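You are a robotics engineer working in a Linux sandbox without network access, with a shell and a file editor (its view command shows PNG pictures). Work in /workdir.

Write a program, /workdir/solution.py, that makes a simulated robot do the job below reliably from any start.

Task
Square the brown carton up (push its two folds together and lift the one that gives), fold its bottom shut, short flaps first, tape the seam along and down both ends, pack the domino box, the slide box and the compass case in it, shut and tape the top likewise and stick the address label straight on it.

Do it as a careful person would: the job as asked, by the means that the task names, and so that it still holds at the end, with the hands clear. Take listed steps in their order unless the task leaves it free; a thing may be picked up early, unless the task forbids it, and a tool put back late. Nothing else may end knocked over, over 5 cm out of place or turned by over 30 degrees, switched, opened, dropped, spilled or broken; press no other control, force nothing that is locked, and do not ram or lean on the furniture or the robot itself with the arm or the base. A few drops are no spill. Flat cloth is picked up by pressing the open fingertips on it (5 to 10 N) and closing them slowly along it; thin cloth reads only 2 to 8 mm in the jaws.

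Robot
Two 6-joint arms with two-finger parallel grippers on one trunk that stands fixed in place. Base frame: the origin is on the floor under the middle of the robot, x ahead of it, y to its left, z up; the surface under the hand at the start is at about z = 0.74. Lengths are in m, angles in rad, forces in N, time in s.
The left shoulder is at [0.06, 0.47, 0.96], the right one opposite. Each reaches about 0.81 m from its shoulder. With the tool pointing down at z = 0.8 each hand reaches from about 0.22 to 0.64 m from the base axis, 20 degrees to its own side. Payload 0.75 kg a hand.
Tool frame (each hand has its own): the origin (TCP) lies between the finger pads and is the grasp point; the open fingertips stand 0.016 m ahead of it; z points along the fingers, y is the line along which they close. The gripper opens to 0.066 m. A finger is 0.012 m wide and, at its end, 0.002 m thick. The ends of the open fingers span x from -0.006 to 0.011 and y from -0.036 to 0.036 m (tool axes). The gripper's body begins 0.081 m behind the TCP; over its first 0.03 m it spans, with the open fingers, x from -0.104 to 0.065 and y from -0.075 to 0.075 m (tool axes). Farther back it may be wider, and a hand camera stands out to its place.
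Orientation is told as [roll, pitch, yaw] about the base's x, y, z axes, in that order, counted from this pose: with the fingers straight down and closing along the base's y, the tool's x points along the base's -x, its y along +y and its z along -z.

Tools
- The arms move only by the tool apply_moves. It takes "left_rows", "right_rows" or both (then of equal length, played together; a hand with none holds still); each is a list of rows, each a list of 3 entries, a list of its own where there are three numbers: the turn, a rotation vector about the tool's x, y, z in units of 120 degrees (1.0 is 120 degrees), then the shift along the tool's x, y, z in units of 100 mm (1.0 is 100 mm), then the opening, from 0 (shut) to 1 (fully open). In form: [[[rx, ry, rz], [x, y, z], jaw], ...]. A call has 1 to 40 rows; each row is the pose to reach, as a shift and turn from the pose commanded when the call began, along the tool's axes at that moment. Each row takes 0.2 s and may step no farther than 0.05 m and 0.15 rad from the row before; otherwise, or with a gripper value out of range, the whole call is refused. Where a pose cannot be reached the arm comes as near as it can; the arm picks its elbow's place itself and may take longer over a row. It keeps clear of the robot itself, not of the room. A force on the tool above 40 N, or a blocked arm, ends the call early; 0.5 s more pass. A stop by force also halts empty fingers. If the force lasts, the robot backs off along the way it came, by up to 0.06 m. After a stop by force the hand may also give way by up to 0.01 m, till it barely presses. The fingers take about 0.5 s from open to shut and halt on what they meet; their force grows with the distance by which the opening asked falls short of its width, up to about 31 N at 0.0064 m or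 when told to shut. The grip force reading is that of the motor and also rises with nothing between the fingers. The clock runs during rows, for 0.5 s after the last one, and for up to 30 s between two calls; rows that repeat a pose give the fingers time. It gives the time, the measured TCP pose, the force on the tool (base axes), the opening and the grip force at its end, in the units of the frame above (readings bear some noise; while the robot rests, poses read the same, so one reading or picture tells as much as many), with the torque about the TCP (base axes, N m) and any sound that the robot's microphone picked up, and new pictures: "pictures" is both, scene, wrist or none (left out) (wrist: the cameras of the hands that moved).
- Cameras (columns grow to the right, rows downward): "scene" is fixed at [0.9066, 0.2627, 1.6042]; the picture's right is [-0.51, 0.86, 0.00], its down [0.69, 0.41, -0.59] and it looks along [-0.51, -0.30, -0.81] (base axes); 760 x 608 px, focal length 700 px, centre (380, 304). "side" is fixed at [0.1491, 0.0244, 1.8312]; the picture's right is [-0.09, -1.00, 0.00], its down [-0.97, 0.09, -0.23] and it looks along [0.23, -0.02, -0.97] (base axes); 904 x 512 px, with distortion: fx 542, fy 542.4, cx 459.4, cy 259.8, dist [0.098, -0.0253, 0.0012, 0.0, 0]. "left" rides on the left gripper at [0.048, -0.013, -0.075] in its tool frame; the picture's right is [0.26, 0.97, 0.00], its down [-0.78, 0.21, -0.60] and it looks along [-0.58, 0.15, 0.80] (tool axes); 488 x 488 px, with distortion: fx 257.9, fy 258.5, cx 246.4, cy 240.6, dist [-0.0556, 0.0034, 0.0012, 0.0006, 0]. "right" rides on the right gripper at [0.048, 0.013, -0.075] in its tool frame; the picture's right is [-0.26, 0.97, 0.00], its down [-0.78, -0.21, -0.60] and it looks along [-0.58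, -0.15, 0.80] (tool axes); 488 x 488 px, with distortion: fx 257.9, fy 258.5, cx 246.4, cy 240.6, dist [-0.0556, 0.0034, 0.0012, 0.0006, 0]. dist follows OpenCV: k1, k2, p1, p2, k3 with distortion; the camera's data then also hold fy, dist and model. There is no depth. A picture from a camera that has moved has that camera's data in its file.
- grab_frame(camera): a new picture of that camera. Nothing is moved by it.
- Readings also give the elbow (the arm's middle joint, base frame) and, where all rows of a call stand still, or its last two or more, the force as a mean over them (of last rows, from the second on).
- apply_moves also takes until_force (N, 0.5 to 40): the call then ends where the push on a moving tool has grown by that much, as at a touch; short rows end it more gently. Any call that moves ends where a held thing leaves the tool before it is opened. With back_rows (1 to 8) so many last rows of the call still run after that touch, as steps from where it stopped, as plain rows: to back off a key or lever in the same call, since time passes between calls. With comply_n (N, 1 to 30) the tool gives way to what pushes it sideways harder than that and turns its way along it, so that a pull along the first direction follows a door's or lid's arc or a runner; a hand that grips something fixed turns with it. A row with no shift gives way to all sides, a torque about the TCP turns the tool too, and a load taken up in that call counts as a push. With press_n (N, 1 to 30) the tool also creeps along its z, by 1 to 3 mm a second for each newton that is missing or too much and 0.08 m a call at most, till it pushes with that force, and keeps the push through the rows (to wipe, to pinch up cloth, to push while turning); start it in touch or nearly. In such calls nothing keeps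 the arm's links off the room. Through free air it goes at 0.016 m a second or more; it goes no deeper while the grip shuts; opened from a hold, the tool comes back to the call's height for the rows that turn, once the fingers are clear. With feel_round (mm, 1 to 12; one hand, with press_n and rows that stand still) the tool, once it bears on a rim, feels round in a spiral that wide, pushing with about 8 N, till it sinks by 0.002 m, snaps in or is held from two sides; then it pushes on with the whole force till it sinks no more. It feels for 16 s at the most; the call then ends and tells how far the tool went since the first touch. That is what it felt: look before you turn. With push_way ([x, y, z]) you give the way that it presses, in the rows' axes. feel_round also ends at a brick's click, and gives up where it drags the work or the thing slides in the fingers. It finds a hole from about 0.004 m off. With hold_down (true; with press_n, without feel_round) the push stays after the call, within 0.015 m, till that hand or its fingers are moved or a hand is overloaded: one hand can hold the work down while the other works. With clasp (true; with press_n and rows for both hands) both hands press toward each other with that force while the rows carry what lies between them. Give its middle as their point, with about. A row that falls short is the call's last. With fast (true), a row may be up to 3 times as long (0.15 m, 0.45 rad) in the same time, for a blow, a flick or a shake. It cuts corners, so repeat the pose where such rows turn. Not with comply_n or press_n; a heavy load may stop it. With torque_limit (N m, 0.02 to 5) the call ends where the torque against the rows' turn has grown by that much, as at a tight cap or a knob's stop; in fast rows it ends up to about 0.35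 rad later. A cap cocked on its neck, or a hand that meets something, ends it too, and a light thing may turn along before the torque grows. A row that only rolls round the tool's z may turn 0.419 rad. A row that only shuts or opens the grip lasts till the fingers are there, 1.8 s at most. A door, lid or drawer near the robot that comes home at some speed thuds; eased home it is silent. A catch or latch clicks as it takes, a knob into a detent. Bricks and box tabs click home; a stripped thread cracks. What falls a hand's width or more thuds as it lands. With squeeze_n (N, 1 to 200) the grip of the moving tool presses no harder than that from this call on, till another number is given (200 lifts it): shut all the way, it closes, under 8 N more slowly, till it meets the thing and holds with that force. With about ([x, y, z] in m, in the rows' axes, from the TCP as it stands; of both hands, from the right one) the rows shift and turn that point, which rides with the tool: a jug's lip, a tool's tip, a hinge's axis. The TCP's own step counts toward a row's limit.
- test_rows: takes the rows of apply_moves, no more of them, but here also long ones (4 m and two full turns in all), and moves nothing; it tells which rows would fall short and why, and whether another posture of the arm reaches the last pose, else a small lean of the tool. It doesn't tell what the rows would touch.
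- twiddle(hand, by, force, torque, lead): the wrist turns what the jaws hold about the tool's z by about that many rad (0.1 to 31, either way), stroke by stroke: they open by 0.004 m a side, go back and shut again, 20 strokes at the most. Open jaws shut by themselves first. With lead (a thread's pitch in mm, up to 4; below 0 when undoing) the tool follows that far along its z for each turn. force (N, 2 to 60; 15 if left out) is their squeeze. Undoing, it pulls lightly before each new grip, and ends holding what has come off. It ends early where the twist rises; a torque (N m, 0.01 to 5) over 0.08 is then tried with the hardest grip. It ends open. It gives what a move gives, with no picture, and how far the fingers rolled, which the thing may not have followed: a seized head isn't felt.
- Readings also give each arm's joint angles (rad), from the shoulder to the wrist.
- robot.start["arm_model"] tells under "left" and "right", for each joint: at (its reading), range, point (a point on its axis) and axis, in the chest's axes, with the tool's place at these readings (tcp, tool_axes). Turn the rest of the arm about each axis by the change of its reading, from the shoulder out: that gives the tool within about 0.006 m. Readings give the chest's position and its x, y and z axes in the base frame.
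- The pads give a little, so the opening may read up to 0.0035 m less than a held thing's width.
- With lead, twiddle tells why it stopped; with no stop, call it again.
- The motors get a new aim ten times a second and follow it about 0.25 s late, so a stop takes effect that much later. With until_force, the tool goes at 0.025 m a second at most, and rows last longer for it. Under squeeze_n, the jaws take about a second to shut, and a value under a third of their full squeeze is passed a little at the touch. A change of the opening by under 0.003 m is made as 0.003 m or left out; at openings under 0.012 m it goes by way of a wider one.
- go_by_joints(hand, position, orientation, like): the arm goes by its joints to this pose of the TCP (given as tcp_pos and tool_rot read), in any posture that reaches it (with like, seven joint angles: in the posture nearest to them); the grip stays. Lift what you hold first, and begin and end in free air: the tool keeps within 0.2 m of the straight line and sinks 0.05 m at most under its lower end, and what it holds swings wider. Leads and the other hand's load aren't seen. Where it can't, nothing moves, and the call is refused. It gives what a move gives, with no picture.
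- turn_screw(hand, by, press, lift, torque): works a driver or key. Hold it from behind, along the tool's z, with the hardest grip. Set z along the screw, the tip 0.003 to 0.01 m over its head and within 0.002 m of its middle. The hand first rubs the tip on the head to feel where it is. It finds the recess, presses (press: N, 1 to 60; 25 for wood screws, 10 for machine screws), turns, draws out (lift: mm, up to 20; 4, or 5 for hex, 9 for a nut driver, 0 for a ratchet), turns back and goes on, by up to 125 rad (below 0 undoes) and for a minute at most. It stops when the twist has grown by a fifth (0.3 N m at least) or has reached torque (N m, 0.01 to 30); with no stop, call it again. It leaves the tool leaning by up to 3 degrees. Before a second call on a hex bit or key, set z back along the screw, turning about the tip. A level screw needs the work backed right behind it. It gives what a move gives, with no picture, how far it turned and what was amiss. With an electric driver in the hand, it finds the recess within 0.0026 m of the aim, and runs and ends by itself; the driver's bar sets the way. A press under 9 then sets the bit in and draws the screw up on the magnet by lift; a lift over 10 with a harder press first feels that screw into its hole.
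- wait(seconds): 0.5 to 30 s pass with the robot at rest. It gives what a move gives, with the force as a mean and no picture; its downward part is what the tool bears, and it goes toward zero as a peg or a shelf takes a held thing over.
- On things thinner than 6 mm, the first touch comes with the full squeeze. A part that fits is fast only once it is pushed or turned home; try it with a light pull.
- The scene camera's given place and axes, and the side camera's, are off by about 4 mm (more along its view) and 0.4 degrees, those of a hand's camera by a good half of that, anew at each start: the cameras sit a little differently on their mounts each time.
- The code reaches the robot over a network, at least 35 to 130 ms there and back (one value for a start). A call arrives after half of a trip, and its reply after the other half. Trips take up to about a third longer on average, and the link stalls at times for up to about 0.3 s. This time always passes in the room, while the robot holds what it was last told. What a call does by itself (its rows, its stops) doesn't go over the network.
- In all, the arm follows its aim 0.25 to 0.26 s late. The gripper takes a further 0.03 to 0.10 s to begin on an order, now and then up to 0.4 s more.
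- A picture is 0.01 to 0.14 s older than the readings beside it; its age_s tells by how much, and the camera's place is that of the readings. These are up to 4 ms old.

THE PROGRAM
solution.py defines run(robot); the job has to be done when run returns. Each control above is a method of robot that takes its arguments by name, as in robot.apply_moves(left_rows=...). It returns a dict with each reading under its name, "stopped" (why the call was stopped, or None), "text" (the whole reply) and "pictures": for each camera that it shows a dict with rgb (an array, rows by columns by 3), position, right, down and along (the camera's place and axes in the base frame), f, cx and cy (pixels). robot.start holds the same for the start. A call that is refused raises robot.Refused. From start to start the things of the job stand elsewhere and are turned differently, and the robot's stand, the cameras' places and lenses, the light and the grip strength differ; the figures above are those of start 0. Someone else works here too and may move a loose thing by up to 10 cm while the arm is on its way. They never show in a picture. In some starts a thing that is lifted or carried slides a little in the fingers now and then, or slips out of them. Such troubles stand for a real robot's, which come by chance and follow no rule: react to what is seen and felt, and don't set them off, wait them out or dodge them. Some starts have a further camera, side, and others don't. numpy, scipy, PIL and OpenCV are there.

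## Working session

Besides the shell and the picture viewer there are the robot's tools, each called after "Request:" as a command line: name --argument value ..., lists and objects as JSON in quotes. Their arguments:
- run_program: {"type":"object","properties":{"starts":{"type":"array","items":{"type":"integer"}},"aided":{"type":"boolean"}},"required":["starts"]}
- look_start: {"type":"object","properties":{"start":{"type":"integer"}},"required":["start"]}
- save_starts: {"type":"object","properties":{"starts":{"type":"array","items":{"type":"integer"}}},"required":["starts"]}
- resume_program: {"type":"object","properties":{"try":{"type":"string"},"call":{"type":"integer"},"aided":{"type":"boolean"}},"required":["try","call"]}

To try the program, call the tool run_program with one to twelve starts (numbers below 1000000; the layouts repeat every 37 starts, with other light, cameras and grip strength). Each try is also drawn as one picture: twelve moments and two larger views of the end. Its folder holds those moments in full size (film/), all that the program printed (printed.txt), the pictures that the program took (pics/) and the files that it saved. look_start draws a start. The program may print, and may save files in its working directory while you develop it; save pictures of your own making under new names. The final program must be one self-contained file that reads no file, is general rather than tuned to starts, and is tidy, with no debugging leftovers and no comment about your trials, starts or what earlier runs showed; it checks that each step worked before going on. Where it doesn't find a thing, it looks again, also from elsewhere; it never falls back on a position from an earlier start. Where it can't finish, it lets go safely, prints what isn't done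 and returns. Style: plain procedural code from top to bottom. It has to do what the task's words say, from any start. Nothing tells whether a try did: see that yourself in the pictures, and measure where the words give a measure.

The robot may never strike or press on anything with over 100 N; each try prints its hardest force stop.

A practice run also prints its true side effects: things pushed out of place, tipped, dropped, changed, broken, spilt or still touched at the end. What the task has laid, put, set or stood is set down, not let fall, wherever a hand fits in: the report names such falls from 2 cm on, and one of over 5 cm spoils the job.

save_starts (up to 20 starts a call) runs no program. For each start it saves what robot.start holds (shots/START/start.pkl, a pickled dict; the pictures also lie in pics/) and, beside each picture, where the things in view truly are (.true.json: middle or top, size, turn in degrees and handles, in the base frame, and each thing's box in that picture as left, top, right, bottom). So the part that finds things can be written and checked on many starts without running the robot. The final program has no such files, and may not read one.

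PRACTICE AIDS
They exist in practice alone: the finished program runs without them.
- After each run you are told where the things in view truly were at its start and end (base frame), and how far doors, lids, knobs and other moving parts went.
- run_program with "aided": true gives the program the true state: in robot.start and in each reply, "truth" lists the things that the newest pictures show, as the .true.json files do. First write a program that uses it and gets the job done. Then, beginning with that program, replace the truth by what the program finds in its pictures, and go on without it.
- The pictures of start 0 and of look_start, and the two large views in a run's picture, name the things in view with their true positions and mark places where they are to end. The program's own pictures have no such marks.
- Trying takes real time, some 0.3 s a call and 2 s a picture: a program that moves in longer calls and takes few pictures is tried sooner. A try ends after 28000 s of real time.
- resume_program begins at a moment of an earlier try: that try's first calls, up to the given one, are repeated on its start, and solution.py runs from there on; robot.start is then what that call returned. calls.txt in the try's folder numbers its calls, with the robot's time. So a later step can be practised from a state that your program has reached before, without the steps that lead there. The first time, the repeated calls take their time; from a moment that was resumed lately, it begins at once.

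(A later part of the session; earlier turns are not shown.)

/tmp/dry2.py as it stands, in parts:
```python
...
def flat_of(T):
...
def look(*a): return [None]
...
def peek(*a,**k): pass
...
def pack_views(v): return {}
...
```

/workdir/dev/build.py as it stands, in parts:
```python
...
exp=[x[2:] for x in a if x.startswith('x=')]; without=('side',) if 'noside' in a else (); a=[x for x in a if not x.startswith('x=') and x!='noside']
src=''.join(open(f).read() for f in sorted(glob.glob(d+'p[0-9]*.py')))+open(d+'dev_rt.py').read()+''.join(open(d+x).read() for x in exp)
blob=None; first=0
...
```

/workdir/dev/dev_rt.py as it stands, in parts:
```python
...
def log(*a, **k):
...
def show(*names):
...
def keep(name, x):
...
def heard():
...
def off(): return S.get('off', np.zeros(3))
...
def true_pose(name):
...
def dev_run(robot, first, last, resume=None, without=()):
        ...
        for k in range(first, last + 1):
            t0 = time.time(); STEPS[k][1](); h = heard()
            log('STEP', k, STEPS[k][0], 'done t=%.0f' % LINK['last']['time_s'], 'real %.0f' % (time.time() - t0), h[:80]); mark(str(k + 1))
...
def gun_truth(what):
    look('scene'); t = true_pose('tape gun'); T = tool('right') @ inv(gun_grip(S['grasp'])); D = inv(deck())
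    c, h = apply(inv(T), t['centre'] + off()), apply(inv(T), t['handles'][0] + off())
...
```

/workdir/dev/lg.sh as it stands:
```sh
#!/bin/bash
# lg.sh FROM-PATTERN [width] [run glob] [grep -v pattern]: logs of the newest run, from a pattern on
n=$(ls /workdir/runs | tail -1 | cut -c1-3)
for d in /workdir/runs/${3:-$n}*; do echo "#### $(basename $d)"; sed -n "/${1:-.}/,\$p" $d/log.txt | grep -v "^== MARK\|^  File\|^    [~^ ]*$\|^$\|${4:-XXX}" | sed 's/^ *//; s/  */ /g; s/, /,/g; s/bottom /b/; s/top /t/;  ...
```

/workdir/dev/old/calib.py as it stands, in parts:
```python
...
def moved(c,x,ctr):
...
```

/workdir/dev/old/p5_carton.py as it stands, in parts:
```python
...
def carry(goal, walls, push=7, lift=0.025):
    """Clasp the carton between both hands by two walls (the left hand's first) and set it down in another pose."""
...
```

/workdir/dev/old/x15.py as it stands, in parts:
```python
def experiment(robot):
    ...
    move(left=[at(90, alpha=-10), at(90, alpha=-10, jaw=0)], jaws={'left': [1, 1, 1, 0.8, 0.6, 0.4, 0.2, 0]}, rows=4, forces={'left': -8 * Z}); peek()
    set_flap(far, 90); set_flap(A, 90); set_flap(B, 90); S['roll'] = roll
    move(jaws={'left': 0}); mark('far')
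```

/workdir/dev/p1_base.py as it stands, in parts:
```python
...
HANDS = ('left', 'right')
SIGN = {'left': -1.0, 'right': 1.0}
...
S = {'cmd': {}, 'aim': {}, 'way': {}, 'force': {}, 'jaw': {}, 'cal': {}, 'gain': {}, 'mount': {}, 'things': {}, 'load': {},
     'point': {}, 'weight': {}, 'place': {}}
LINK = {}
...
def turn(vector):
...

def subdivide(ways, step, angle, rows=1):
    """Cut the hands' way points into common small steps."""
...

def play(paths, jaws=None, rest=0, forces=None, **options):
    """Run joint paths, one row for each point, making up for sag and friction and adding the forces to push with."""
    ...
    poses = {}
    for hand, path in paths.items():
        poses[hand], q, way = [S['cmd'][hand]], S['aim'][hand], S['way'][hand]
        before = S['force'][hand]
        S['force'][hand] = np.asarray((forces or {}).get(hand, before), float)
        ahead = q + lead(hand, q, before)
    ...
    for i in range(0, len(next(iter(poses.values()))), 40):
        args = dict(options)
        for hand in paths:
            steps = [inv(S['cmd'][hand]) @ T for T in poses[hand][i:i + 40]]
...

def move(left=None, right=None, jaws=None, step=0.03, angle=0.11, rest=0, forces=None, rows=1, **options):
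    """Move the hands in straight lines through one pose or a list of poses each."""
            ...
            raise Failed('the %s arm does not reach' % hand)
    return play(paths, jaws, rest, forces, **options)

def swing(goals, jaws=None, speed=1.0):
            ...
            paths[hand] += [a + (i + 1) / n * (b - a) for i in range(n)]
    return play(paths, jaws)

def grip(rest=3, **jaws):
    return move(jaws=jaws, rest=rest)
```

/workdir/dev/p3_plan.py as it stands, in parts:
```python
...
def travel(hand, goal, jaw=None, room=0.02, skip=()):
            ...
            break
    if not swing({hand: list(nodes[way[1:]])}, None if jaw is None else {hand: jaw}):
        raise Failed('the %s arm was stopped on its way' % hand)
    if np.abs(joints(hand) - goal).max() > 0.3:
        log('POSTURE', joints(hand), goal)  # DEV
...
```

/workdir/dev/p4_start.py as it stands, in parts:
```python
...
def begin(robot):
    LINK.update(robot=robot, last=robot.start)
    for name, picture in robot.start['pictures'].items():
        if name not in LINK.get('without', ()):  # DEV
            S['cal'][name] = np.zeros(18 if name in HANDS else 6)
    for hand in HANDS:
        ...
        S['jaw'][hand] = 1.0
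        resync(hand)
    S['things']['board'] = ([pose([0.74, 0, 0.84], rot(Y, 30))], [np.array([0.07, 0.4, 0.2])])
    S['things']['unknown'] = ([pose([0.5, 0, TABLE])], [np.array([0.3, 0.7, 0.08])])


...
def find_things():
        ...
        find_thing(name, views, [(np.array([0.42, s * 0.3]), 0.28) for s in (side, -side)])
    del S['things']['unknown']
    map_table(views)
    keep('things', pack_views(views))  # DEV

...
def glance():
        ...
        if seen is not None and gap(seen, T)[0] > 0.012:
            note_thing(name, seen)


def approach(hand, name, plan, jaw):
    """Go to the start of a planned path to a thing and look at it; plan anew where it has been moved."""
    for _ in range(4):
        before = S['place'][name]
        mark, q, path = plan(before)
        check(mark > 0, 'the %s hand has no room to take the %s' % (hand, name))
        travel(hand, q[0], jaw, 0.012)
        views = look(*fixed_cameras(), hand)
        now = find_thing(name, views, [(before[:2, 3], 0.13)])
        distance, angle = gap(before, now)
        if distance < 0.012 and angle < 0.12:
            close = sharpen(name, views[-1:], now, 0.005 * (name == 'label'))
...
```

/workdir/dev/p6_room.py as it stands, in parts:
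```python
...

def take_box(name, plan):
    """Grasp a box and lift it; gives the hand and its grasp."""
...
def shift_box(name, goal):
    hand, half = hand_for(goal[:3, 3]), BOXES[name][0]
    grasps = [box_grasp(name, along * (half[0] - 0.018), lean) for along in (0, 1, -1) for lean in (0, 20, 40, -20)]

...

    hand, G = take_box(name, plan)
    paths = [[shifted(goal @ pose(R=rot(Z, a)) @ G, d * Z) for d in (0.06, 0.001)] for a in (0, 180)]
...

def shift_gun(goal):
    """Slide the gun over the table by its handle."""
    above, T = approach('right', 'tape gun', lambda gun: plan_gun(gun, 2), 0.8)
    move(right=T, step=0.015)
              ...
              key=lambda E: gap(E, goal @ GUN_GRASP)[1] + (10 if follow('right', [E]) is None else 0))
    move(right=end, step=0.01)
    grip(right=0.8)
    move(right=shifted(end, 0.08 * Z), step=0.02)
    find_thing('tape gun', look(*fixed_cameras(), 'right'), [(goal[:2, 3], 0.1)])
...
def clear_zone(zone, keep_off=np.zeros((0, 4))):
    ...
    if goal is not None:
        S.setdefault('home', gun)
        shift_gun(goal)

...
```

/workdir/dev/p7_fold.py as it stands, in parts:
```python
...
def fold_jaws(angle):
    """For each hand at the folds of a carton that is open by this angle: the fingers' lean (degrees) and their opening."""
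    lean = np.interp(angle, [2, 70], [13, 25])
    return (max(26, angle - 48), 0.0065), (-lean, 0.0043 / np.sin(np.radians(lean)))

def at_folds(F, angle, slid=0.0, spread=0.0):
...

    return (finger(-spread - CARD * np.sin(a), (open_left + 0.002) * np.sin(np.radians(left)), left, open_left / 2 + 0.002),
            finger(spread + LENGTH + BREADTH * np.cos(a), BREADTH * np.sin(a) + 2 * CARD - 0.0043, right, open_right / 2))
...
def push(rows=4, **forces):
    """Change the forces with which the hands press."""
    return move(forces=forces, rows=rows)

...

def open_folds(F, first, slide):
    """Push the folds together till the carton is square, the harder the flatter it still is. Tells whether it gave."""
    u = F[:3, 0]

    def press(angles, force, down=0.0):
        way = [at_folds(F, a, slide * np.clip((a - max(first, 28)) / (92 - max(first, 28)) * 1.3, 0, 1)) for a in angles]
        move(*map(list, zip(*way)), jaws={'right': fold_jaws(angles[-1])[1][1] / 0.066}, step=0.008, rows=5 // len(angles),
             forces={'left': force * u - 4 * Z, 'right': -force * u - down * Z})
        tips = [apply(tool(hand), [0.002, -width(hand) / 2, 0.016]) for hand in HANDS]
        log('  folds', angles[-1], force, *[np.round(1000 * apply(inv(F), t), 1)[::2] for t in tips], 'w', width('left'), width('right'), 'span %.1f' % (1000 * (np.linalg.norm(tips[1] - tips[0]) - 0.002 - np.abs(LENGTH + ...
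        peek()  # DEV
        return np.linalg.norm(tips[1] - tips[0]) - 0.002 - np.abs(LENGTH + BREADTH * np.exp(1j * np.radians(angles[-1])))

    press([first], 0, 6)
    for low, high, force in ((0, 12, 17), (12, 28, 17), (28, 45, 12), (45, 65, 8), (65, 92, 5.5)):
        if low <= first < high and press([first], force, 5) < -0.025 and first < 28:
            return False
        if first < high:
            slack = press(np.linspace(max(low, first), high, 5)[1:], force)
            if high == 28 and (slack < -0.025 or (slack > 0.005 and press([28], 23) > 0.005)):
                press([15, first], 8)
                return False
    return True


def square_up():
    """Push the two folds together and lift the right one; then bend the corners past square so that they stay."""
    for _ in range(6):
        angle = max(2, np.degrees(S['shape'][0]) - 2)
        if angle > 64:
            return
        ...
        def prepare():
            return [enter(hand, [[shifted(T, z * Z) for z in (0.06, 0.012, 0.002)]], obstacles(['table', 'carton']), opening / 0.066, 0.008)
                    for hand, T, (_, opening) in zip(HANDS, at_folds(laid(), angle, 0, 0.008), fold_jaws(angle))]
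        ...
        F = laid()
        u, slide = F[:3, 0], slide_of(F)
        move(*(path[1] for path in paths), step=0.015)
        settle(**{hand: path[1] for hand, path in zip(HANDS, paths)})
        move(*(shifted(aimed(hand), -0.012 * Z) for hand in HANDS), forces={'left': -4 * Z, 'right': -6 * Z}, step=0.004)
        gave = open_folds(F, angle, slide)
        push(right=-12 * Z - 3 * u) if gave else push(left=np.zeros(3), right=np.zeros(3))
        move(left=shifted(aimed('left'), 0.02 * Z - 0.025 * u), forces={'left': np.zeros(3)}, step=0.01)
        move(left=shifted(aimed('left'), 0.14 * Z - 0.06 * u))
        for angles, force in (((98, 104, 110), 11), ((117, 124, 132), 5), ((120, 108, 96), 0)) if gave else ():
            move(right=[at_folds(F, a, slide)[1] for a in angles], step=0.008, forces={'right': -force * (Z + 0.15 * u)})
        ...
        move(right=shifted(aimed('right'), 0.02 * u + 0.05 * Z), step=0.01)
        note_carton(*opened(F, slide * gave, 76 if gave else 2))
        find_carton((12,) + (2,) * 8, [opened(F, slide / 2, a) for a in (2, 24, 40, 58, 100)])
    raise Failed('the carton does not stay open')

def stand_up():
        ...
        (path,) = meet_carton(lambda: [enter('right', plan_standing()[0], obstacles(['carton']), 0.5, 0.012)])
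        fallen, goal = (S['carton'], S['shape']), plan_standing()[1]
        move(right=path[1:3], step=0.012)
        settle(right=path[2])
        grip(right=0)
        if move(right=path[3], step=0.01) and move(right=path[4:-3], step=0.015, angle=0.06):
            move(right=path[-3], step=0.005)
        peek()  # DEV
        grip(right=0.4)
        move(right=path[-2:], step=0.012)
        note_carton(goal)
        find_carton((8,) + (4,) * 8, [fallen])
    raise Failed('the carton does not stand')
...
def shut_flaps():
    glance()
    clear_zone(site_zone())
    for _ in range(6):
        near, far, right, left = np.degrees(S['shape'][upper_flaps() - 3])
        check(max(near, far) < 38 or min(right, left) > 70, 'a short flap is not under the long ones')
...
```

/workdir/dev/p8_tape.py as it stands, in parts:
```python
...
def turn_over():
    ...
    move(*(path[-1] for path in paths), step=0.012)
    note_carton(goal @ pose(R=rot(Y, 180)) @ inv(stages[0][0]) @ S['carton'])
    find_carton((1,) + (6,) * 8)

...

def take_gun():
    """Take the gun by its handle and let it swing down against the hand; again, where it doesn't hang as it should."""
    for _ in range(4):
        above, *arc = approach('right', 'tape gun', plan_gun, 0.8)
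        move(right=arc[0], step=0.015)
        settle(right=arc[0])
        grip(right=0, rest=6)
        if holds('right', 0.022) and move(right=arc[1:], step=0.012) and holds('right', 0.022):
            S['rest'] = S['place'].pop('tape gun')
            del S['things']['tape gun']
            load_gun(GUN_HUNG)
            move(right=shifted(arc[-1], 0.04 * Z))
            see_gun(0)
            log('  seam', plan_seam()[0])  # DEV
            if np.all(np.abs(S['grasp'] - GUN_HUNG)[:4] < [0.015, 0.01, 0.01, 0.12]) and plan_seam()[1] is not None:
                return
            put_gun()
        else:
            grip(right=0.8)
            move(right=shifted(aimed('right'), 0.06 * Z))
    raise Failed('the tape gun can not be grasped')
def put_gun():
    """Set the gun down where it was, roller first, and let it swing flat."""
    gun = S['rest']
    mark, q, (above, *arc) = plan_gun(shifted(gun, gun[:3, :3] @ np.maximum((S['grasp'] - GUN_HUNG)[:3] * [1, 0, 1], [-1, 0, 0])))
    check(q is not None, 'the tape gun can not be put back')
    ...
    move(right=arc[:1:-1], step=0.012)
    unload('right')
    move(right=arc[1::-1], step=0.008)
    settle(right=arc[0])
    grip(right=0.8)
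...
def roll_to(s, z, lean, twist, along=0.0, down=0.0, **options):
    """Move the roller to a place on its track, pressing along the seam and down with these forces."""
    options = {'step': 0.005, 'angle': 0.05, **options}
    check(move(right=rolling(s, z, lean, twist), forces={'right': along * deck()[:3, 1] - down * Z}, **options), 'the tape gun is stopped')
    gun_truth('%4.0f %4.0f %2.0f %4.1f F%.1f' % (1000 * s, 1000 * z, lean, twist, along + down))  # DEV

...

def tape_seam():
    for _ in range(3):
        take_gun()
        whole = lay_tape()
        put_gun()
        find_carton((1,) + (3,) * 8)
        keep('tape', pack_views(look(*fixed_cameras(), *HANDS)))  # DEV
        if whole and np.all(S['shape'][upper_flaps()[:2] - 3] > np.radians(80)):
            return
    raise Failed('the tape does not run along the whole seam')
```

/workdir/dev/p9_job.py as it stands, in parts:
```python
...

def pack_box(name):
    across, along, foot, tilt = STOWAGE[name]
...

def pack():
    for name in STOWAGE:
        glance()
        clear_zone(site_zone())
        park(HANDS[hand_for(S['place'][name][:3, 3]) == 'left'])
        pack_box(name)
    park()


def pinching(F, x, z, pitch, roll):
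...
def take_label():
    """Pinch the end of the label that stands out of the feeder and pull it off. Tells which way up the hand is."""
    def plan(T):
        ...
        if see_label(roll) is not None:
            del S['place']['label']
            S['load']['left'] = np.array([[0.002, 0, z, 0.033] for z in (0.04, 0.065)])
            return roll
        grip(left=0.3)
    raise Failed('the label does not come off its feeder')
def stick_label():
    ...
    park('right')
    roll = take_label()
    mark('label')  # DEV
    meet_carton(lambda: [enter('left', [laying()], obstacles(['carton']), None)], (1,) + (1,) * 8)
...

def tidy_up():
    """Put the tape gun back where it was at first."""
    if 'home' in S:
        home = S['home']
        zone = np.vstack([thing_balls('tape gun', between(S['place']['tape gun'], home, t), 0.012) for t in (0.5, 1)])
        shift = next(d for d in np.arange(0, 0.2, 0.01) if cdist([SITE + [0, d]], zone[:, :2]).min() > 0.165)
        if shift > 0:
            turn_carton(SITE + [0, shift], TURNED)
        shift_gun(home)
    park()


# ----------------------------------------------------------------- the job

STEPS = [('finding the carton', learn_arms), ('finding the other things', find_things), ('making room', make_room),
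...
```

```bash
cd /workdir/dev; python3 - <<'E'
p=open('p7_fold.py').read()
def rep(a,b):
    global p
    assert p.count(a)==1,(a,p.count(a)); p=p.replace(a,b)
rep("    return (max(26, angle - 48), 0.0065), (-lean,","    return (max(26, angle - 48), 0.0065 * (angle < 20)), (-lean,")
rep("(open_left + 0.002) * np.sin(np.radians(left)), left,","0.0085 * np.sin(np.radians(left)), left,")
a=p.index('def open_folds'); b=p.index('def square_up')
p=p[:a]+'''def open_folds(F, first, slide):
    """Push the folds together till the carton is square, the harder the flatter it still is. Tells whether it gave."""
    u, start = F[:3, 0], max(first, 28)
    fix = (aimed('right')[2, 3] - at_folds(F, first)[1][2, 3]) * Z

    def press(angles, force):
        """Gives by how much the fingertips are farther apart than the folds should be."""
        left, right = zip(*(at_folds(F, a, slide * np.clip(1.3 * (a - start) / (92 - start), 0, 1)) for a in angles))
        move(list(left), [shifted(T, fix) for T in right], {hand: opening / 0.066 for hand, (_, opening) in zip(HANDS, fold_jaws(angles[-1]))},
             step=0.008, rows=5 // len(angles), forces={'left': force * u - 3 * Z * (angles[-1] < 20), 'right': -force * u})
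        tips = [apply(tool(hand), [0.002, -width(hand) / 2, 0.016]) for hand in HANDS]
        slack = np.linalg.norm(tips[1] - tips[0]) - 0.002 - np.abs(LENGTH + BREADTH * np.exp(1j * np.radians(angles[-1])))
        log('  folds', angles[-1], force, *[np.round(1000 * apply(inv(F), t), 1)[::2] for t in tips], 'slack %.1f' % (1000 * slack))  # DEV
        peek()  # DEV
        return slack

    press([first], 3)
    for low, high, force in ((0, 12, 17), (12, 28, 15), (28, 45, 10), (45, 65, 7), (65, 92, 5)):
        if first < 12 and low == 0 and press([first], force) < -0.025:
            return False
        if first < high:
            slack = press(np.linspace(max(low, first), high, 5)[1:], force)
            if high == 28 and (slack < -0.025 or (slack > 0.005 and press([28], 22) > 0.005)):
                press([15, first], 8)
                return False
    return True


'''+p[b:]
rep('''[[shifted(T, z * Z) for z in (0.06, 0.012, 0.002)]]''','''[[shifted(T, z * Z) for z in (0.06, 0.015, 0)]]''')
rep('''        move(*(path[1] for path in paths), step=0.015)
        settle(**{hand: path[1] for hand, path in zip(HANDS, paths)})
        move(*(shifted(aimed(hand), -0.012 * Z) for hand in HANDS), forces={'left': -4 * Z, 'right': -6 * Z}, step=0.004)
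''','''        for k, step, within in ((1, 0.015, 0.0015), (2, 0.006, 0.0007)):
            move(*(path[k] for path in paths), step=step)
            settle(within, **{hand: path[k] for hand, path in zip(HANDS, paths)})
''')
rep("        angle = max(2, np.degrees(S['shape'][0]) - 2)\n        if angle > 64:","        angle = max(2, np.degrees(S['shape'][0]) - 1.5)\n        if angle > 64:")
open('p7_fold.py','w').write(p)
E
./lg.sh "STEP 4 " 125 076_start3 "THING\|flap [0-9]" | head -24; ls ../runs/076_start3/keep_2[0-5]*
```

```text
#### 076_start3
STEP 4 standing it up done t=277 real 37 
FIT [ .355 -.006 .865] y-90 76,-3,1,-0,1,1,2,-0,-0 .54 31/66 39/48 19/38 93/167 err [-1 -1 1] dev [1 1 0]
FIT [ .355 -.006 .865] y-90 76,-3,1,-0,1,1,2,-0,-0 .53 32/67 40/49 18/39 92/167 err [-1 -1 1] dev [2 1 0]
C [.287,-.011,.864] y-90.0 T90 c75 75 b0,-0,0,0 t0,?,0,0
C [.294,-.01,.864] y-90.0 T90 c76 76 b0,69,-32,0 t-4,0,?,0
C [.29,-.011,.864] y-91.0 T90 c82 82 b0,44,-16,0 t1,0,?,0
FIT [ .365 -.024 .865] y-91 82,3,65,-17,2,1,1,-0,0 .63 60/88 93/109 58/118 110/171 err [-1 0 -1] dev [ 2 7 10]
FIT [ .364 -.024 .864] y-91 83,4,43,-18,3,1,1,-0,0 .66 75/116 94/108 77/133 118/171 err [-1 -1 0] dev [2 1 1]
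FIT [ .364 -.023 .864] y-91 82,4,44,-18,1,1,1,-0,0 .71 42/48 94/110 21/42 120/170 err [-1 -1 -1] dev [2 1 1]
C [.287,-.015,.864] y-90.0 T90 c82 82 b0,44,-16,0 t1,?,1,0
C [.293,-.014,.864] y-88.0 T90 c87 87 b-0,112,-16,0 t-2,0,?,0
C [.292,-.014,.864] y-88.0 T90 c82 82 b-0,68,-16,0 t-1,0,?,0
FIT [ .367 -.022 .864] y-88 82,3,69,-17,3,1,1,-0,0 .72 86/103 110/134 83/122 146/208 err [-1 -1 0] dev [2 1 1]
FIT [ .367 -.022 .864] y-88 82,3,69,-17,3,0,1,-0,0 .73 86/103 110/135 87/122 147/208 err [-1 0 -1] dev [2 1 1]
enter left fold_other_flaps .28 0
enter right fold_other_flaps .45 1
FIT [ .367 -.022 .864] y-88 83,-0,71,-18,-1,0,1,-0,0 .72 51/60 103/131 18/27 42/61 err [-1 0 -1] dev [2 1 2]
#253 t=396 | r [ .344 -.136 .952] e[ 44 -22 35] r[ 7.1 -15.1 .2] F[-1 -2 9] w5.5 STOP stopped in row 21 (right hand): the for
C [.305,-.043,.897] y-76.0 T104 c69 69 b14,60,-35,-3 t-1,-7,?,0
FIT [ .376 -.042 .864] y-91 83,49,90,-24,90,0,1,-0,0 .12 28/177 13/82 7/93 1/41 err [ -6 4 -23] dev [40 31 36]
FIT [ .405 -.058 .864] y-78 83,52,89,-24,89,0,1,-0,0 .18 56/154 11/93 5/109 0/25 err [ 26 -11 -22] dev [31 35 36]
enter left fold_other_flaps .42 5
C [.303,-.044,.898] y-75.0 T105 c70 70 b13,61,-32,-2 t-1,-2,?,0
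../runs/076_start3/keep_200_fit.pkl
../runs/076_start3/keep_219_fit.pkl
../runs/076_start3/keep_224_fit.pkl
../runs/076_start3/keep_243_fit.pkl
../runs/076_start3/keep_249_fit.pkl
```

```bash
cd /workdir/dev; for s in 9 12 5; do ./lg.sh "STEP 4 " 125 076_start$s "THING\|flap [0-9]\|FIT" | sed -n '1,/STEP 5/p' | sed 's/ t[-0-9?,]*$//' | head -14; done; grep -h "^  enter.*fold_first" ../runs/076_start{3,9,12,5}/log.txt | head -30 | tr '\n' ';'
```

```text
#### 076_start9
STEP 4 standing it up done t=262 real 37 
C [.288,-.014,.864] y-90.0 T90 c77 77 b0,0,0,0
C [.295,-.012,.864] y-87.0 T90 c87 87 b-2,112,-0,0
C [.294,-.013,.864] y-88.0 T90 c87 87 b-2,69,-0,0
enter left fold_other_flaps .19 1
enter right fold_other_flaps .45 1
C [.301,-.015,.865] y-90.0 T90 c87 87 b51,93,-0,106
enter left fold_other_flaps .47 3
C [.3,-.014,.866] y-90.0 T90 c87 87 b52,93,41,89
C [.306,-.015,.864] y-90.0 T89 c87 87 b25,92,52,88
C [.305,-.018,.864] y-89.0 T90 c88 88 b90,90,54,90
C [.305,-.018,.864] y-89.0 T90 c88 88 b90,90,26,90
C [.304,-.018,.864] y-89.0 T90 c88 88 b90,90,90,90
#### 076_start12
STEP 4 standing it up done t=261 real 38 
C [.286,-.011,.864] y-90.0 T90 c71 71 b0,-0,0,0
C [.295,-.009,.864] y-87.0 T90 c87 87 b-1,112,-2,0
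C [.294,-.01,.864] y-87.0 T90 c87 87 b-1,70,-2,0
enter left fold_other_flaps .19 1
enter right fold_other_flaps .45 1
C [.297,-.011,.865] y-91.0 T90 c87 87 b50,90,-2,106
enter left fold_other_flaps .47 5
C [.295,-.009,.865] y-91.0 T90 c87 87 b52,90,40,89
C [.302,-.011,.864] y-90.0 T89 c87 87 b25,91,52,88
C [.301,-.013,.864] y-90.0 T90 c88 88 b90,90,53,90
C [.301,-.013,.864] y-90.0 T90 c88 88 b90,90,28,90
C [.3,-.013,.864] y-90.0 T90 c88 88 b90,90,90,90
#### 076_start5
STEP 4 standing it up done t=236 real 37 
C [.286,-.014,.864] y-90.0 T90 c76 76 b1,0,0,-0
C [.294,-.012,.864] y-86.0 T90 c87 87 b-1,113,-2,-0
C [.293,-.013,.864] y-87.0 T90 c87 87 b-1,74,-2,-0
enter left fold_other_flaps .2 1
enter right fold_other_flaps .45 1
C [.299,-.015,.864] y-88.0 T90 c87 87 b51,92,-1,105
enter left fold_other_flaps .47 5
C [.297,-.013,.865] y-88.0 T90 c87 87 b52,93,41,89
C [.304,-.014,.864] y-87.0 T90 c88 88 b25,90,52,88
C [.302,-.015,.864] y-87.0 T90 c88 88 b90,90,53,90
C [.303,-.016,.864] y-87.0 T90 c88 88 b90,90,27,90
C [.302,-.016,.864] y-87.0 T90 c88 88 b90,90,90,90
  enter left fold_first_flap 0.47 0;  enter right fold_first_flap 0.17 1;  enter left fold_first_flap 0.47 0;  enter right fold_first_flap 0.15 1;  enter left fold_first_flap 0.47 0;  enter right fold_first_flap 0.14 1;  enter left fold_first_flap 0.46 0;  enter right fold_first_flap 0.12 1;  enter left fold_first_flap 0.47 0;  enter right fold_first_flap 0.19 1;  enter left fold_first_flap 0.46 0;  enter left fold_first_flap 0.47 0;  enter right fold_first_flap 0.15 1;  enter left fold_first_flap 0.47 0;  enter right fold_first_flap 0.11 1;
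```

```bash
cd /workdir/dev; python3 - <<'E'
p=open('p7_fold.py').read()
p=p.replace("    lean = np.interp(angle, [2, 70], [13, 25])","    lean = np.interp(angle, [2, 70, 100, 140], [13, 25, 25, 33])")
open('p7_fold.py','w').write(p)
E
cat > /tmp/r1.py <<'E'
exec(open('/workdir/dev/off.py').read())
S['cal']={h:NOMINAL for h in HANDS}
for x,yaw in ((0.458,-90),(0.47,-90),(0.455,-82),(0.44,-82)):
  for add in (0.085,0.105):
    F=planar(x,0.04,np.radians(yaw)); sl=F[1,3]+add
    out=[]
    for a in (65,92,110,132,144,150):
        l,r=at_folds(F,a,sl*np.clip(1.3*(a-28)/64,0,1))
        out.append('%d: %s%.2f'%(a,'%.2f/'%max([margin(q) for q in postures('left',l) if q[4]>0] or [-1]) if a<100 else '',max([margin(q) for q in postures('right',r) if q[4]>0] or [-1])))
    print(x,yaw,add,*out)
E
python3 /tmp/r1.py
```

```text
0.458 -90 0.085 65: 0.48/0.75 92: 0.42/0.71 110: 0.62 132: 0.49 144: 0.42 150: 0.38
0.458 -90 0.105 65: 0.46/0.77 92: 0.40/0.74 110: 0.66 132: 0.54 144: 0.46 150: 0.42
0.47 -90 0.085 65: 0.46/0.72 92: 0.40/0.67 110: 0.58 132: 0.46 144: 0.38 150: 0.34
0.47 -90 0.105 65: 0.44/0.74 92: 0.37/0.71 110: 0.62 132: 0.50 144: 0.43 150: 0.39
0.455 -82 0.085 65: 0.54/0.65 92: 0.48/0.61 110: 0.54 132: 0.43 144: 0.36 150: 0.32
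0.455 -82 0.105 65: 0.51/0.66 92: 0.45/0.64 110: 0.57 132: 0.47 144: 0.40 150: 0.36
0.44 -82 0.085 65: 0.57/0.69 92: 0.50/0.66 110: 0.58 132: 0.47 144: 0.40 150: 0.37
0.44 -82 0.105 65: 0.54/0.71 92: 0.48/0.69 110: 0.62 132: 0.51 144: 0.44 150: 0.41
```

```bash
cd /workdir/dev; mkdir -p old/v12; cp p*.py old/v12/; cat > ed.py <<'E'
class F:
    def __init__(s,n): s.n=n; s.p=open(n).read()
    def __enter__(s): return s
    def __exit__(s,*a):
        if a[0] is None: open(s.n,'w').write(s.p)
    def rep(s,a,b):
        assert s.p.count(a)==1,(s.n,a,s.p.count(a)); s.p=s.p.replace(a,b)
    def func(s,name,new):
        import re
        m=re.search(r'^def %s\(.*?(?=^\S|\Z)'%name,s.p,re.S|re.M); assert m,name
        tail=m[0][len(m[0].rstrip('\n')):]
        s.p=s.p[:m.start()]+(new.strip('\n')+tail if new.strip() else '')+s.p[m.end():]
E
python3 - <<'E'
from ed import F
with F('p1_base.py') as f:
    f.rep("""                resync(hand)
            return False
    return True
""","""                resync(hand)
            raise Failed(reply['stopped'] or 'an arm does not reach')
""")
    f.rep("    return play(paths, jaws, rest, forces, **options)","    play(paths, jaws, rest, forces)")
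    f.rep("rows=1, **options):","rows=1):")
    f.rep("def play(paths, jaws=None, rest=0, forces=None, **options):","def play(paths, jaws=None, rest=0, forces=None):")
    f.rep("        args = dict(options)\n","        args = {}\n")
    f.rep("    return play(paths, jaws)","    play(paths, jaws)")
    f.rep("    return move(jaws=jaws, rest=rest)","    move(jaws=jaws, rest=rest)")
    f.rep("""    for hand, path in paths.items():
        if path is None:
            raise Failed('the %s arm does not reach' % hand)
""","""    check(None not in paths.values(), 'an arm does not reach')
""")
    f.rep("     'point': {}, 'weight': {}, 'place': {}}","     'point': {}, 'weight': {}, 'place': {}, 'held': {}, 'rest': {}, 'done': [], 'guesses': []}")
with F('p3_plan.py') as f:
    f.rep("""    if not swing({hand: list(nodes[way[1:]])}, None if jaw is None else {hand: jaw}):
        raise Failed('the %s arm was stopped on its way' % hand)
""","""    swing({hand: list(nodes[way[1:]])}, None if jaw is None else {hand: jaw})
""")
with F('p4_start.py') as f:
    f.rep("    del S['things']['unknown']\n","    del S['things']['unknown']\n    S['home'] = S['place']['tape gun']\n")
    f.rep("""            note_thing(name, seen)

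""","""            note_thing(name, seen)
            note_moved(name, T)


def note_moved(name, before):
    \"\"\"Where someone else has put the gun is where it belongs from then on.\"\"\"
    if name == 'tape gun' and gap(before, S['place'][name])[0] > 0.02:
        S['home'] = S['place'][name]

""")
    f.rep("        distance, angle = gap(before, now)\n","        note_moved(name, before)\n        distance, angle = gap(before, now)\n")
with F('p6_room.py') as f:
    f.func('take_box','''
def note_held(hand, name, balls):
    S['rest'][name], S['held'][hand], S['load'][hand] = S['place'].pop(name), name, balls
    if name != 'label':
        del S['things'][name]


def unload(hand):
    for key in ('held', 'load', 'point', 'weight'):
        S[key].pop(hand, None)


def take_box(name, plan):
    """Grasp a box and lift it; gives the hand."""
    hand, half = hand_for(S['place'][name][:3, 3]), BOXES[name][0]
    above, T = approach(hand, name, plan, 1)
    for goal, step in ((shifted(T, 0.022 * Z), 0.015), (T, 0.008)):
        move(**{hand: goal}, step=step)
        settle(**{hand: goal}, tries=2)
    grip(**{hand: 0}, rest=5)
    check(holds(hand, 2 * half[1]), 'the %s is not between the fingers' % name)
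    S['box grasp'] = inv(S['place'][name]) @ T
    note_held(hand, name, np.c_[apply(inv(S['box grasp']), np.outer(np.linspace(-1, 1, 5), X * (half[0] - 0.02))), [0.033] * 5])
    move(**{hand: above}, step=0.012)
    return hand


def see_box(hand):
    """Note how the box lies between the fingers. Gives how far it has slid and turned in them."""
    name, T, G = S['held'][hand], tool(hand), S['box grasp']
    check(holds(hand, 2 * BOXES[name][0][1]), 'the %s has slipped out of the hand' % name)

    def grasp(x):
        return G @ pose(x[:3], turn(x[3] * Y))

    views = look(*fixed_cameras(), hand)
    fits = [refine(views, lambda x: (T @ inv(grasp(x)))[None], silhouette(KINDS[name][1]), [0, 0, 0, angle], [0.006, 0.002, 0.006, 0.15],
                   [30, 20, 12, 8, 5, 3]) for angle in (0, 0.3, -0.3)]
    x, _, counts = max(fits, key=lambda fit: fit[2][:, 0].sum())
    t = true_pose(name); log('  BOX', name, np.round(x * [1000, 1000, 1000, 57.3], 1), ' '.join('%d/%d' % tuple(c) for c in counts), t and np.round(1000 * ((T @ inv(grasp(x)))[:3, 3] - t['centre'] - off())))  # DEV
    keep('box', dict(pack_views(views), G=G, name=name, hand=hand, T=T))  # DEV
    if is_seen(counts):
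        S['box grasp'] = grasp(x)
    return gap(G, S['box grasp'])


def put_box(hand, goal):
    """Set the box in the hand down on the table."""
    name = S['held'][hand]
    see_box(hand)
    paths = [[shifted(goal @ pose(R=rot(Z, a)) @ S['box grasp'], d * Z) for d in (0.06, 0.002)] for a in (0, 180)]
    _, q, path = choose(hand, paths, obstacles(), 0.85, first=-1)
    check(q is not None, 'the %s can not be put down' % name)
    travel(hand, q[0], None, 0.012)
    move(**{hand: path[1]}, step=0.01)
    settle(**{hand: path[1]}, tries=1)
    unload(hand)
    note_thing(name, goal)
    grip(**{hand: 1})
    move(**{hand: path[0]}, step=0.015)
    find_thing(name, look(*fixed_cameras(), hand), [(goal[:2, 3], 0.05), (goal[:2, 3], 0.3)])
''')
    a=f.p.index("    hand, G = take_box(name, plan)"); b=f.p.index("\n\ndef shift_gun")
    f.p=f.p[:a]+"    put_box(take_box(name, plan), goal)\n"+f.p[b:]
    f.rep("    hand, half = hand_for(goal[:3, 3]), BOXES[name][0]\n    grasps = [box_grasp(name, along * (half[0] - 0.018), lean)","    grasps = [box_grasp(name, along * (BOXES[name][0][0] - 0.018), lean)")
    f.rep("        S.setdefault('home', gun)\n","")
    f.rep("    move(right=end, step=0.01)\n","    move(right=end, step=0.01)\n    note_thing('tape gun', goal)\n")
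with F('p7_fold.py') as f:
    f.rep("    return move(forces=forces, rows=rows)","    move(forces=forces, rows=rows)")
    f.rep("        u, slide = F[:3, 0], slide_of(F)\n","        u, slide = F[:3, 0], slide_of(F)\n        S['guesses'] = [opened(F, slide / 2, a) for a in (2, 24, 40, 58, 80, 100)]\n")
    f.rep("shifted(aimed('left'), 0.14 * Z - 0.06 * u)","shifted(aimed('left'), 0.15 * Z - 0.07 * u)")
    f.rep("(((98, 104, 110), 11), ((117, 124, 132), 5), ((120, 108, 96), 0))","(((98, 104, 110), 11), ((118, 126, 134, 142), 5), ((130, 116, 102), 0))")
    f.rep("""        note_carton(*opened(F, slide * gave, 76 if gave else 2))
        find_carton((12,) + (2,) * 8, [opened(F, slide / 2, a) for a in (2, 24, 40, 58, 100)])
""","""        note_carton(*opened(F, slide * gave, 86 if gave else 2))
        find_carton((12,) + (2,) * 8, S['guesses'])
""")
    f.rep("        if angle > 64:","        if angle > 70:")
    f.rep("""        fallen, goal = (S['carton'], S['shape']), plan_standing()[1]
""","""        goal = plan_standing()[1]
        S['guesses'] = [(S['carton'], S['shape']), (goal, S['shape'])]
""")
    f.rep("""        if move(right=path[3], step=0.01) and move(right=path[4:-3], step=0.015, angle=0.06):
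            move(right=path[-3], step=0.005)
""","""        move(right=path[3], step=0.01)
        move(right=path[4:-3], step=0.015, angle=0.06)
        move(right=path[-3], step=0.005)
""")
    f.rep("        find_carton((8,) + (4,) * 8, [fallen])","        find_carton((8,) + (4,) * 8, S['guesses'][:1])")
with F('p8_tape.py') as f:
    f.func('unload','')
    f.func('take_gun','''
def take_gun():
    """Take the gun by its handle and let it swing down against the hand."""
    _, *arc = approach('right', 'tape gun', plan_gun, 0.8)
    move(right=arc[0], step=0.015)
    settle(right=arc[0])
    grip(right=0, rest=6)
    check(holds('right', 0.022), 'the tape gun is not between the fingers')
    move(right=arc[1:3], step=0.012)
    note_held('right', 'tape gun', None)
    load_gun(GUN_HUNG)
    S['weight'].pop('right')
    move(right=arc[3:], step=0.012)
    load_gun(GUN_HUNG)
    move(right=shifted(arc[-1], 0.04 * Z))
    see_gun(0)
    log('  seam', plan_seam()[0])  # DEV
    check(np.all(np.abs(S['grasp'] - GUN_HUNG)[:4] < [0.015, 0.01, 0.01, 0.12]) and plan_seam()[1] is not None,
          'the tape gun does not hang as it should')
'''.replace('''    move(right=arc[1:3], step=0.012)
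    note_held('right', 'tape gun', None)
    load_gun(GUN_HUNG)
    S['weight'].pop('right')
    move(right=arc[3:], step=0.012)
''','''    move(right=arc[1:], step=0.012)
    note_held('right', 'tape gun', None)
'''))
    f.rep("    gun = S['rest']\n","    gun = S['home'] if gap(S['home'], S['rest']['tape gun'])[0] < 0.025 else S['rest']['tape gun']\n")
    f.rep("    unload('right')\n    move(right=arc[1::-1]","    unload('right')\n    note_thing('tape gun', gun)\n    move(right=arc[1::-1]")
    f.rep("""    options = {'step': 0.005, 'angle': 0.05, **options}
    check(move(right=rolling(s, z, lean, twist), forces={'right': along * deck()[:3, 1] - down * Z}, **options), 'the tape gun is stopped')
""","""    move(right=rolling(s, z, lean, twist), forces={'right': along * deck()[:3, 1] - down * Z}, **{'step': 0.005, 'angle': 0.05, **options})
""")
    f.func('tape_seam','''
def tape_seam():
    turn_for_taping()
    take_gun()
    whole = lay_tape()
    put_gun()
    find_carton((1,) + (3,) * 8)
    keep('tape', pack_views(look(*fixed_cameras(), *HANDS)))  # DEV
    check(whole and np.all(S['shape'][upper_flaps()[:2] - 3] > np.radians(80)), 'the tape does not run along the whole seam')
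''')
    f.rep("""    glance()
    clear_zone(site_zone())
    paths, stages = meet_carton(prepare), way()
""","""    if S['carton'][2, 2] < 0:
        return
    glance()
    clear_zone(site_zone())
    paths, stages = meet_carton(prepare), way()
    S['guesses'] = [(goal @ pose(R=rot(Y, 180)) @ inv(stages[0][0]) @ S['carton'], S['shape'])]
""")
    f.rep("    note_carton(goal @ pose(R=rot(Y, 180)) @ inv(stages[0][0]) @ S['carton'])\n","    note_carton(*S['guesses'][0])\n")
with F('p9_job.py') as f:
    f.func('pack_box','''
def in_carton(name):
    """Look down into the open carton for the colour of a box."""
    middle, hand = S['carton'][:3, 3], hand_for(S['rest'][name][:3, 3])
    enter(hand, [[camera_on(hand, middle + [0, -SIGN[hand] * y, 0.33], middle, rot(Z, a) @ X)] for y in (0.02, 0.07) for a in range(0, 360, 45)],
          obstacles(), 1, 0.02)
    (v,), points = look(hand), apply(deck(), lattice((-0.065, 0.065), (-0.1, 0.1), -0.055, 40))
    share = np.mean(BOXES[name][1](sample(v['rgb'], project(v, points))) & ~behind_arms(v, points))
    log('  IN', name, [round(np.mean(c(sample(v['rgb'], project(v, points))) & ~behind_arms(v, points)), 2) for _, c in BOXES.values()])  # DEV
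    keep('in', pack_views([v]))  # DEV
    return share > 0.03


def pack_box(name):
    across, along, foot, tilt = STOWAGE[name]

    def prepare():
        T = deck() @ pose([across, along, 0], rot(X, tilt))
        T[2, 3] = foot + BOXES[name][0][2]
        T = T @ box_grasp(name, 0.043 - across, 28)
        return [enter(hand, [[shifted(T, (0.95 - foot) * Z), T]], obstacles(['carton']), None, 0.015)]

    glance()
    clear_zone(site_zone())
    park(HANDS[hand_for(S['place'][name][:3, 3]) == 'left'])
    hand = take_box(name, lambda T: plan_packing(name, T))
    ((above, T),) = meet_carton(prepare, (1,) + (4,) * 8)
    settle(**{hand: above})
    slid, turned = see_box(hand)
    check(slid < 0.008 and turned < 0.2, 'the %s has slid in the hand' % name)
    for height in (0.08, 0.03, 0):
        move(**{hand: shifted(T, height * Z)}, step=0.012)
        settle(**{hand: shifted(T, height * Z)}, tries=1)
    peek(name)  # DEV
    unload(hand)
    grip(**{hand: 1})
    move(**{hand: above}, step=0.02)
    peek(name)  # DEV
    check(in_carton(name), 'the %s is not in the carton' % name)
    S['done'].append(name)
''')
    f.func('pack','''
def pack():
    for name in STOWAGE:
        if name not in S['done']:
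            if gap(deck(), planar(*SITE, 0, deck()[2, 3]))[0] > 0.025 or abs(yaw_of(deck())) > 0.17:
                turn_carton(SITE, ALONG)
            pack_box(name)
    park()
''')
    f.rep("""            del S['place']['label']
            S['load']['left'] = np.array([[0.002, 0, z, 0.033] for z in (0.04, 0.065)])
            return roll
""","""            S['roll'] = roll
            note_held('left', 'label', np.array([[0.002, 0, z, 0.033] for z in (0.04, 0.065)]))
            return
""")
    f.rep(" Tells which way up the hand is.","")
    f.rep("    roll = take_label()\n","    if 'left' not in S['held']:\n        check('label' in S['place'], 'the label is not in its feeder')\n        turn_for_taping()\n        take_label()\n    roll = S['roll']\n")
    f.func('tidy_up','''
def tidy_up():
    """Put the tape gun back where it belongs."""
    glance()
    home, gun = S['home'], S['place']['tape gun']
    if np.any(np.greater(gap(home, gun), [0.025, 0.3])):
        zone = np.vstack([thing_balls('tape gun', between(gun, home, t), 0.012) for t in (0.5, 1)])
        shift = next((d for d in np.arange(0, 0.1, 0.01) if cdist([SITE + [0, d]], zone[:, :2]).min() > 0.165), 0.1)
        if shift > 0:
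            turn_carton(SITE + [0, shift], TURNED)
        shift_gun(home)
        check(np.all(np.less(gap(home, S['place']['tape gun']), [0.035, 0.42])), 'the tape gun is not back in its place')
    park()
''')
    a=f.p.index("STEPS = ")
    f.p=f.p[:a]+'''def let_go():
    """Ease off, take the empty hands away from what they touch and put back what the others carry."""
    for hand in HANDS:
        resync(hand)
        if width(hand) < 0.012 and S['held'].get(hand) != 'label':
            unload(hand)
    for hand in free_hands():
        grip(**{hand: min(1, width(hand) / 0.066 + 0.3)})
    for hand in free_hands():
        away = shifted(aimed(hand), 0.03 * Z - 0.04 * aimed(hand)[:3, 2])
        if follow(hand, [away]):
            move(**{hand: away}, step=0.012)
        park(hand)
    for hand, name in list(S['held'].items()):
        if name == 'tape gun':
            put_gun()
        elif name in BOXES:
            put_box(hand, S['rest'][name])


def take_stock():
    """Look anew at the carton, and at the other things: any of them may have been dropped or moved."""
    shapes, standing = [S['shape']], abs(S['carton'][2, 2]) > 0.9
    for angles in ((0, 0, 0, 0), (0, 0, 70, 0), (27, 27, 90, 90), (53, 53, 90, 90), (90, 90, 90, 90)) if standing else ():
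        shapes.append(S['shape'].copy())
        shapes[-1][upper_flaps() - 3] = np.radians(angles)
    find_carton((8,) + (6,) * 8, S['guesses'] + [(S['carton'], shape) for shape in shapes[1:]], standing)
    for name in [name for name in S['rest'] if name != 'label' and name not in S['done']]:
        if name in BOXES and name not in S['place'] and S['carton'][2, 2] < -0.9 and in_carton(name):
            S['done'].append(name)
        else:
            park()
            middle = S['place'].get(name, S['rest'][name])[:2, 3]
            find_thing(name, look(*fixed_cameras(), *HANDS), [(middle, 0.1), (middle, 0.25), (SITE, 0.3)])


def persist(step):
    """Do a step; after a mishap let go, look at how things are and go on from there."""
    S['guesses'] = []
    for attempt in range(6):
        try:
            if attempt:
                let_go()
            if attempt and 'home' in S:
                take_stock()
            return step()
        except Failed as trouble:
            print('Trouble:', trouble)
            log('TROUBLE', attempt, str(trouble)[:90], '@', ' '.join('%s:%d' % (f.name, f.lineno) for f in traceback.extract_tb(trouble.__traceback__)[1:] if f.name not in ('check', 'play', 'move', 'swing')), '#%d' % S['n']); look(*fixed_cameras()); show('carton', 'box', 'gun', 'case', 'address')  # DEV
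    raise Failed('too many mishaps')


STEPS = [('finding the carton', learn_arms), ('finding the other things', find_things), ('making room', make_room),
         ('squaring the carton', square_up), ('standing it up', stand_up), ('folding its bottom', shut_flaps),
         ('turning it', turn_for_taping), ('taping its bottom', tape_seam), ('turning it over', turn_over), ('packing', pack),
         ('folding its top', shut_flaps), ('turning it again', turn_for_taping), ('taping its top', tape_seam),
         ('labelling', stick_label), ('putting the tape gun back', tidy_up)]
'''
with F('dev_rt.py') as f:
    f.rep("t0 = time.time(); STEPS[k][1]();","t0 = time.time(); persist(STEPS[k][1]);")
    f.rep("LINK.update(robot=robot, last=robot.start)\n","LINK.update(robot=robot, last=robot.start)\n            if not isinstance(S['rest'], dict): S['rest'] = {'tape gun': S['rest']}\n            if 'tape gun' in S['place']: S.setdefault('home', S['place']['tape gun'])\n")
    f.rep("    look('scene'); t = true_pose('tape gun'); T = tool","    if 'off' not in S: return log('  ', what, heard())\n    look('scene'); t = true_pose('tape gun')\n    if not t: return log('  ', what, heard())\n    T = tool")
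E
python3 - <<'E'
p=open('/tmp/dry2.py').read()
p=p.replace("T=S['place'].get(name, S.get('rest'))","T=S['place'].get(name, S['rest'].get(name))").replace("def holds(*a): return True","def holds(*a): return True\ndef see_box(h): return 0,0\n_in=in_carton\ndef in_carton(n):\n    try: _in(n)\n    except TypeError: pass\n    return True\n_of=open_folds\ndef open_folds(F,first,slide):\n    for a in (2,12,28,45,65,92): move(*at_folds(F,a,slide*np.clip(1.3*(a-28)/64,0,1)))\n    return True")
p=p.replace("    note_carton(lying(*flat_of(T),FLAT[0]),FLAT)","    note_carton(lying(*flat_of(T),FLAT[0]),FLAT); S['home']=S['place']['tape gun']")
open('/tmp/dry2.py','w').write(p)
E
python3 build.py 14; (python3 /tmp/dry2.py n $(seq 0 2 36) > /tmp/d0.txt 2>&1 &  python3 /tmp/dry2.py n $(seq 1 2 35) > /tmp/d1.txt 2>&1; wait); sort -n /tmp/d0.txt /tmp/d1.txt | cut -c1-150
```

```text
0 ok t=891 cpu 14 l-turn_over:-0.02
1 ok t=916 cpu 13 l-turn_over:-0.02 l-pack_box:-0.03
2 ok t=915 cpu 16 l-turn_over:-0.02
3 ok t=874 cpu 12 r-square_up:0.05 l-turn_over:-0.02 l-pack_box:-0.04
4 ok t=891 cpu 14 l-turn_over:-0.02
5 ok t=844 cpu 17 l-turn_over:-0.02
6 ok t=910 cpu 19 l-turn_over:-0.02
7 ok t=844 cpu 14 l-turn_over:-0.02 l-pack_box:-0.09
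8 ok t=874 cpu 13 l-square_up:0.09 l-turn_over:-0.02
9 ok t=843 cpu 13 l-turn_over:-0.02
10 ok t=860 cpu 12 r-square_up:0.06 l-turn_over:-0.02 l-pack_box:0.03
11 ok t=842 cpu 12 l-turn_over:-0.02
12 ok t=857 cpu 14 l-turn_over:-0.02
13 ok t=893 cpu 14 l-turn_over:-0.02
14 ok t=878 cpu 13 l-turn_over:-0.02 l-pack_box:0.03
15 ok t=838 cpu 14 l-turn_over:-0.02 l-pack_box:0.02
16 ok t=874 cpu 14 l-square_up:-0.21 l-turn_over:-0.02
17 ok t=841 cpu 15 r-square_up:0.09 l-turn_over:-0.02
18 ok t=837 cpu 12 l-square_up:0.09 l-turn_over:-0.02
19 ok t=840 cpu 13 l-turn_over:-0.02
20 ok t=943 cpu 14 l-turn_over:-0.02
21 ok t=857 cpu 18 l-turn_over:-0.02
22 ok t=908 cpu 12 l-turn_over:-0.02
23 ok t=873 cpu 14 l-turn_over:-0.02
24 ok t=872 cpu 12 l-turn_over:-0.02
25 ok t=841 cpu 13 r-square_up:0.06 l-turn_over:-0.02 l-pack_box:-0.04
26 ok t=927 cpu 17 l-turn_over:-0.02 l-pack_box:0.02
27 ok t=874 cpu 20 l-turn_over:-0.02
28 ok t=858 cpu 15 l-turn_over:-0.02
29 ok t=843 cpu 13 l-square_up:0.09 r-square_up:0.05 l-turn_over:-0.02 l-pack_box:-0.03
30 ok t=879 cpu 15 l-turn_over:-0.02
31 ok t=864 cpu 12 l-turn_over:-0.02 l-pack_box:0.03
32 ok t=875 cpu 17 l-turn_over:-0.02
33 ok t=875 cpu 15 l-turn_over:-0.02 l-pack_box:0.03
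34 ok t=844 cpu 14 l-turn_over:-0.02
35 ok t=916 cpu 15 l-turn_over:-0.02
36 ok t=840 cpu 12 l-turn_over:-0.02
```

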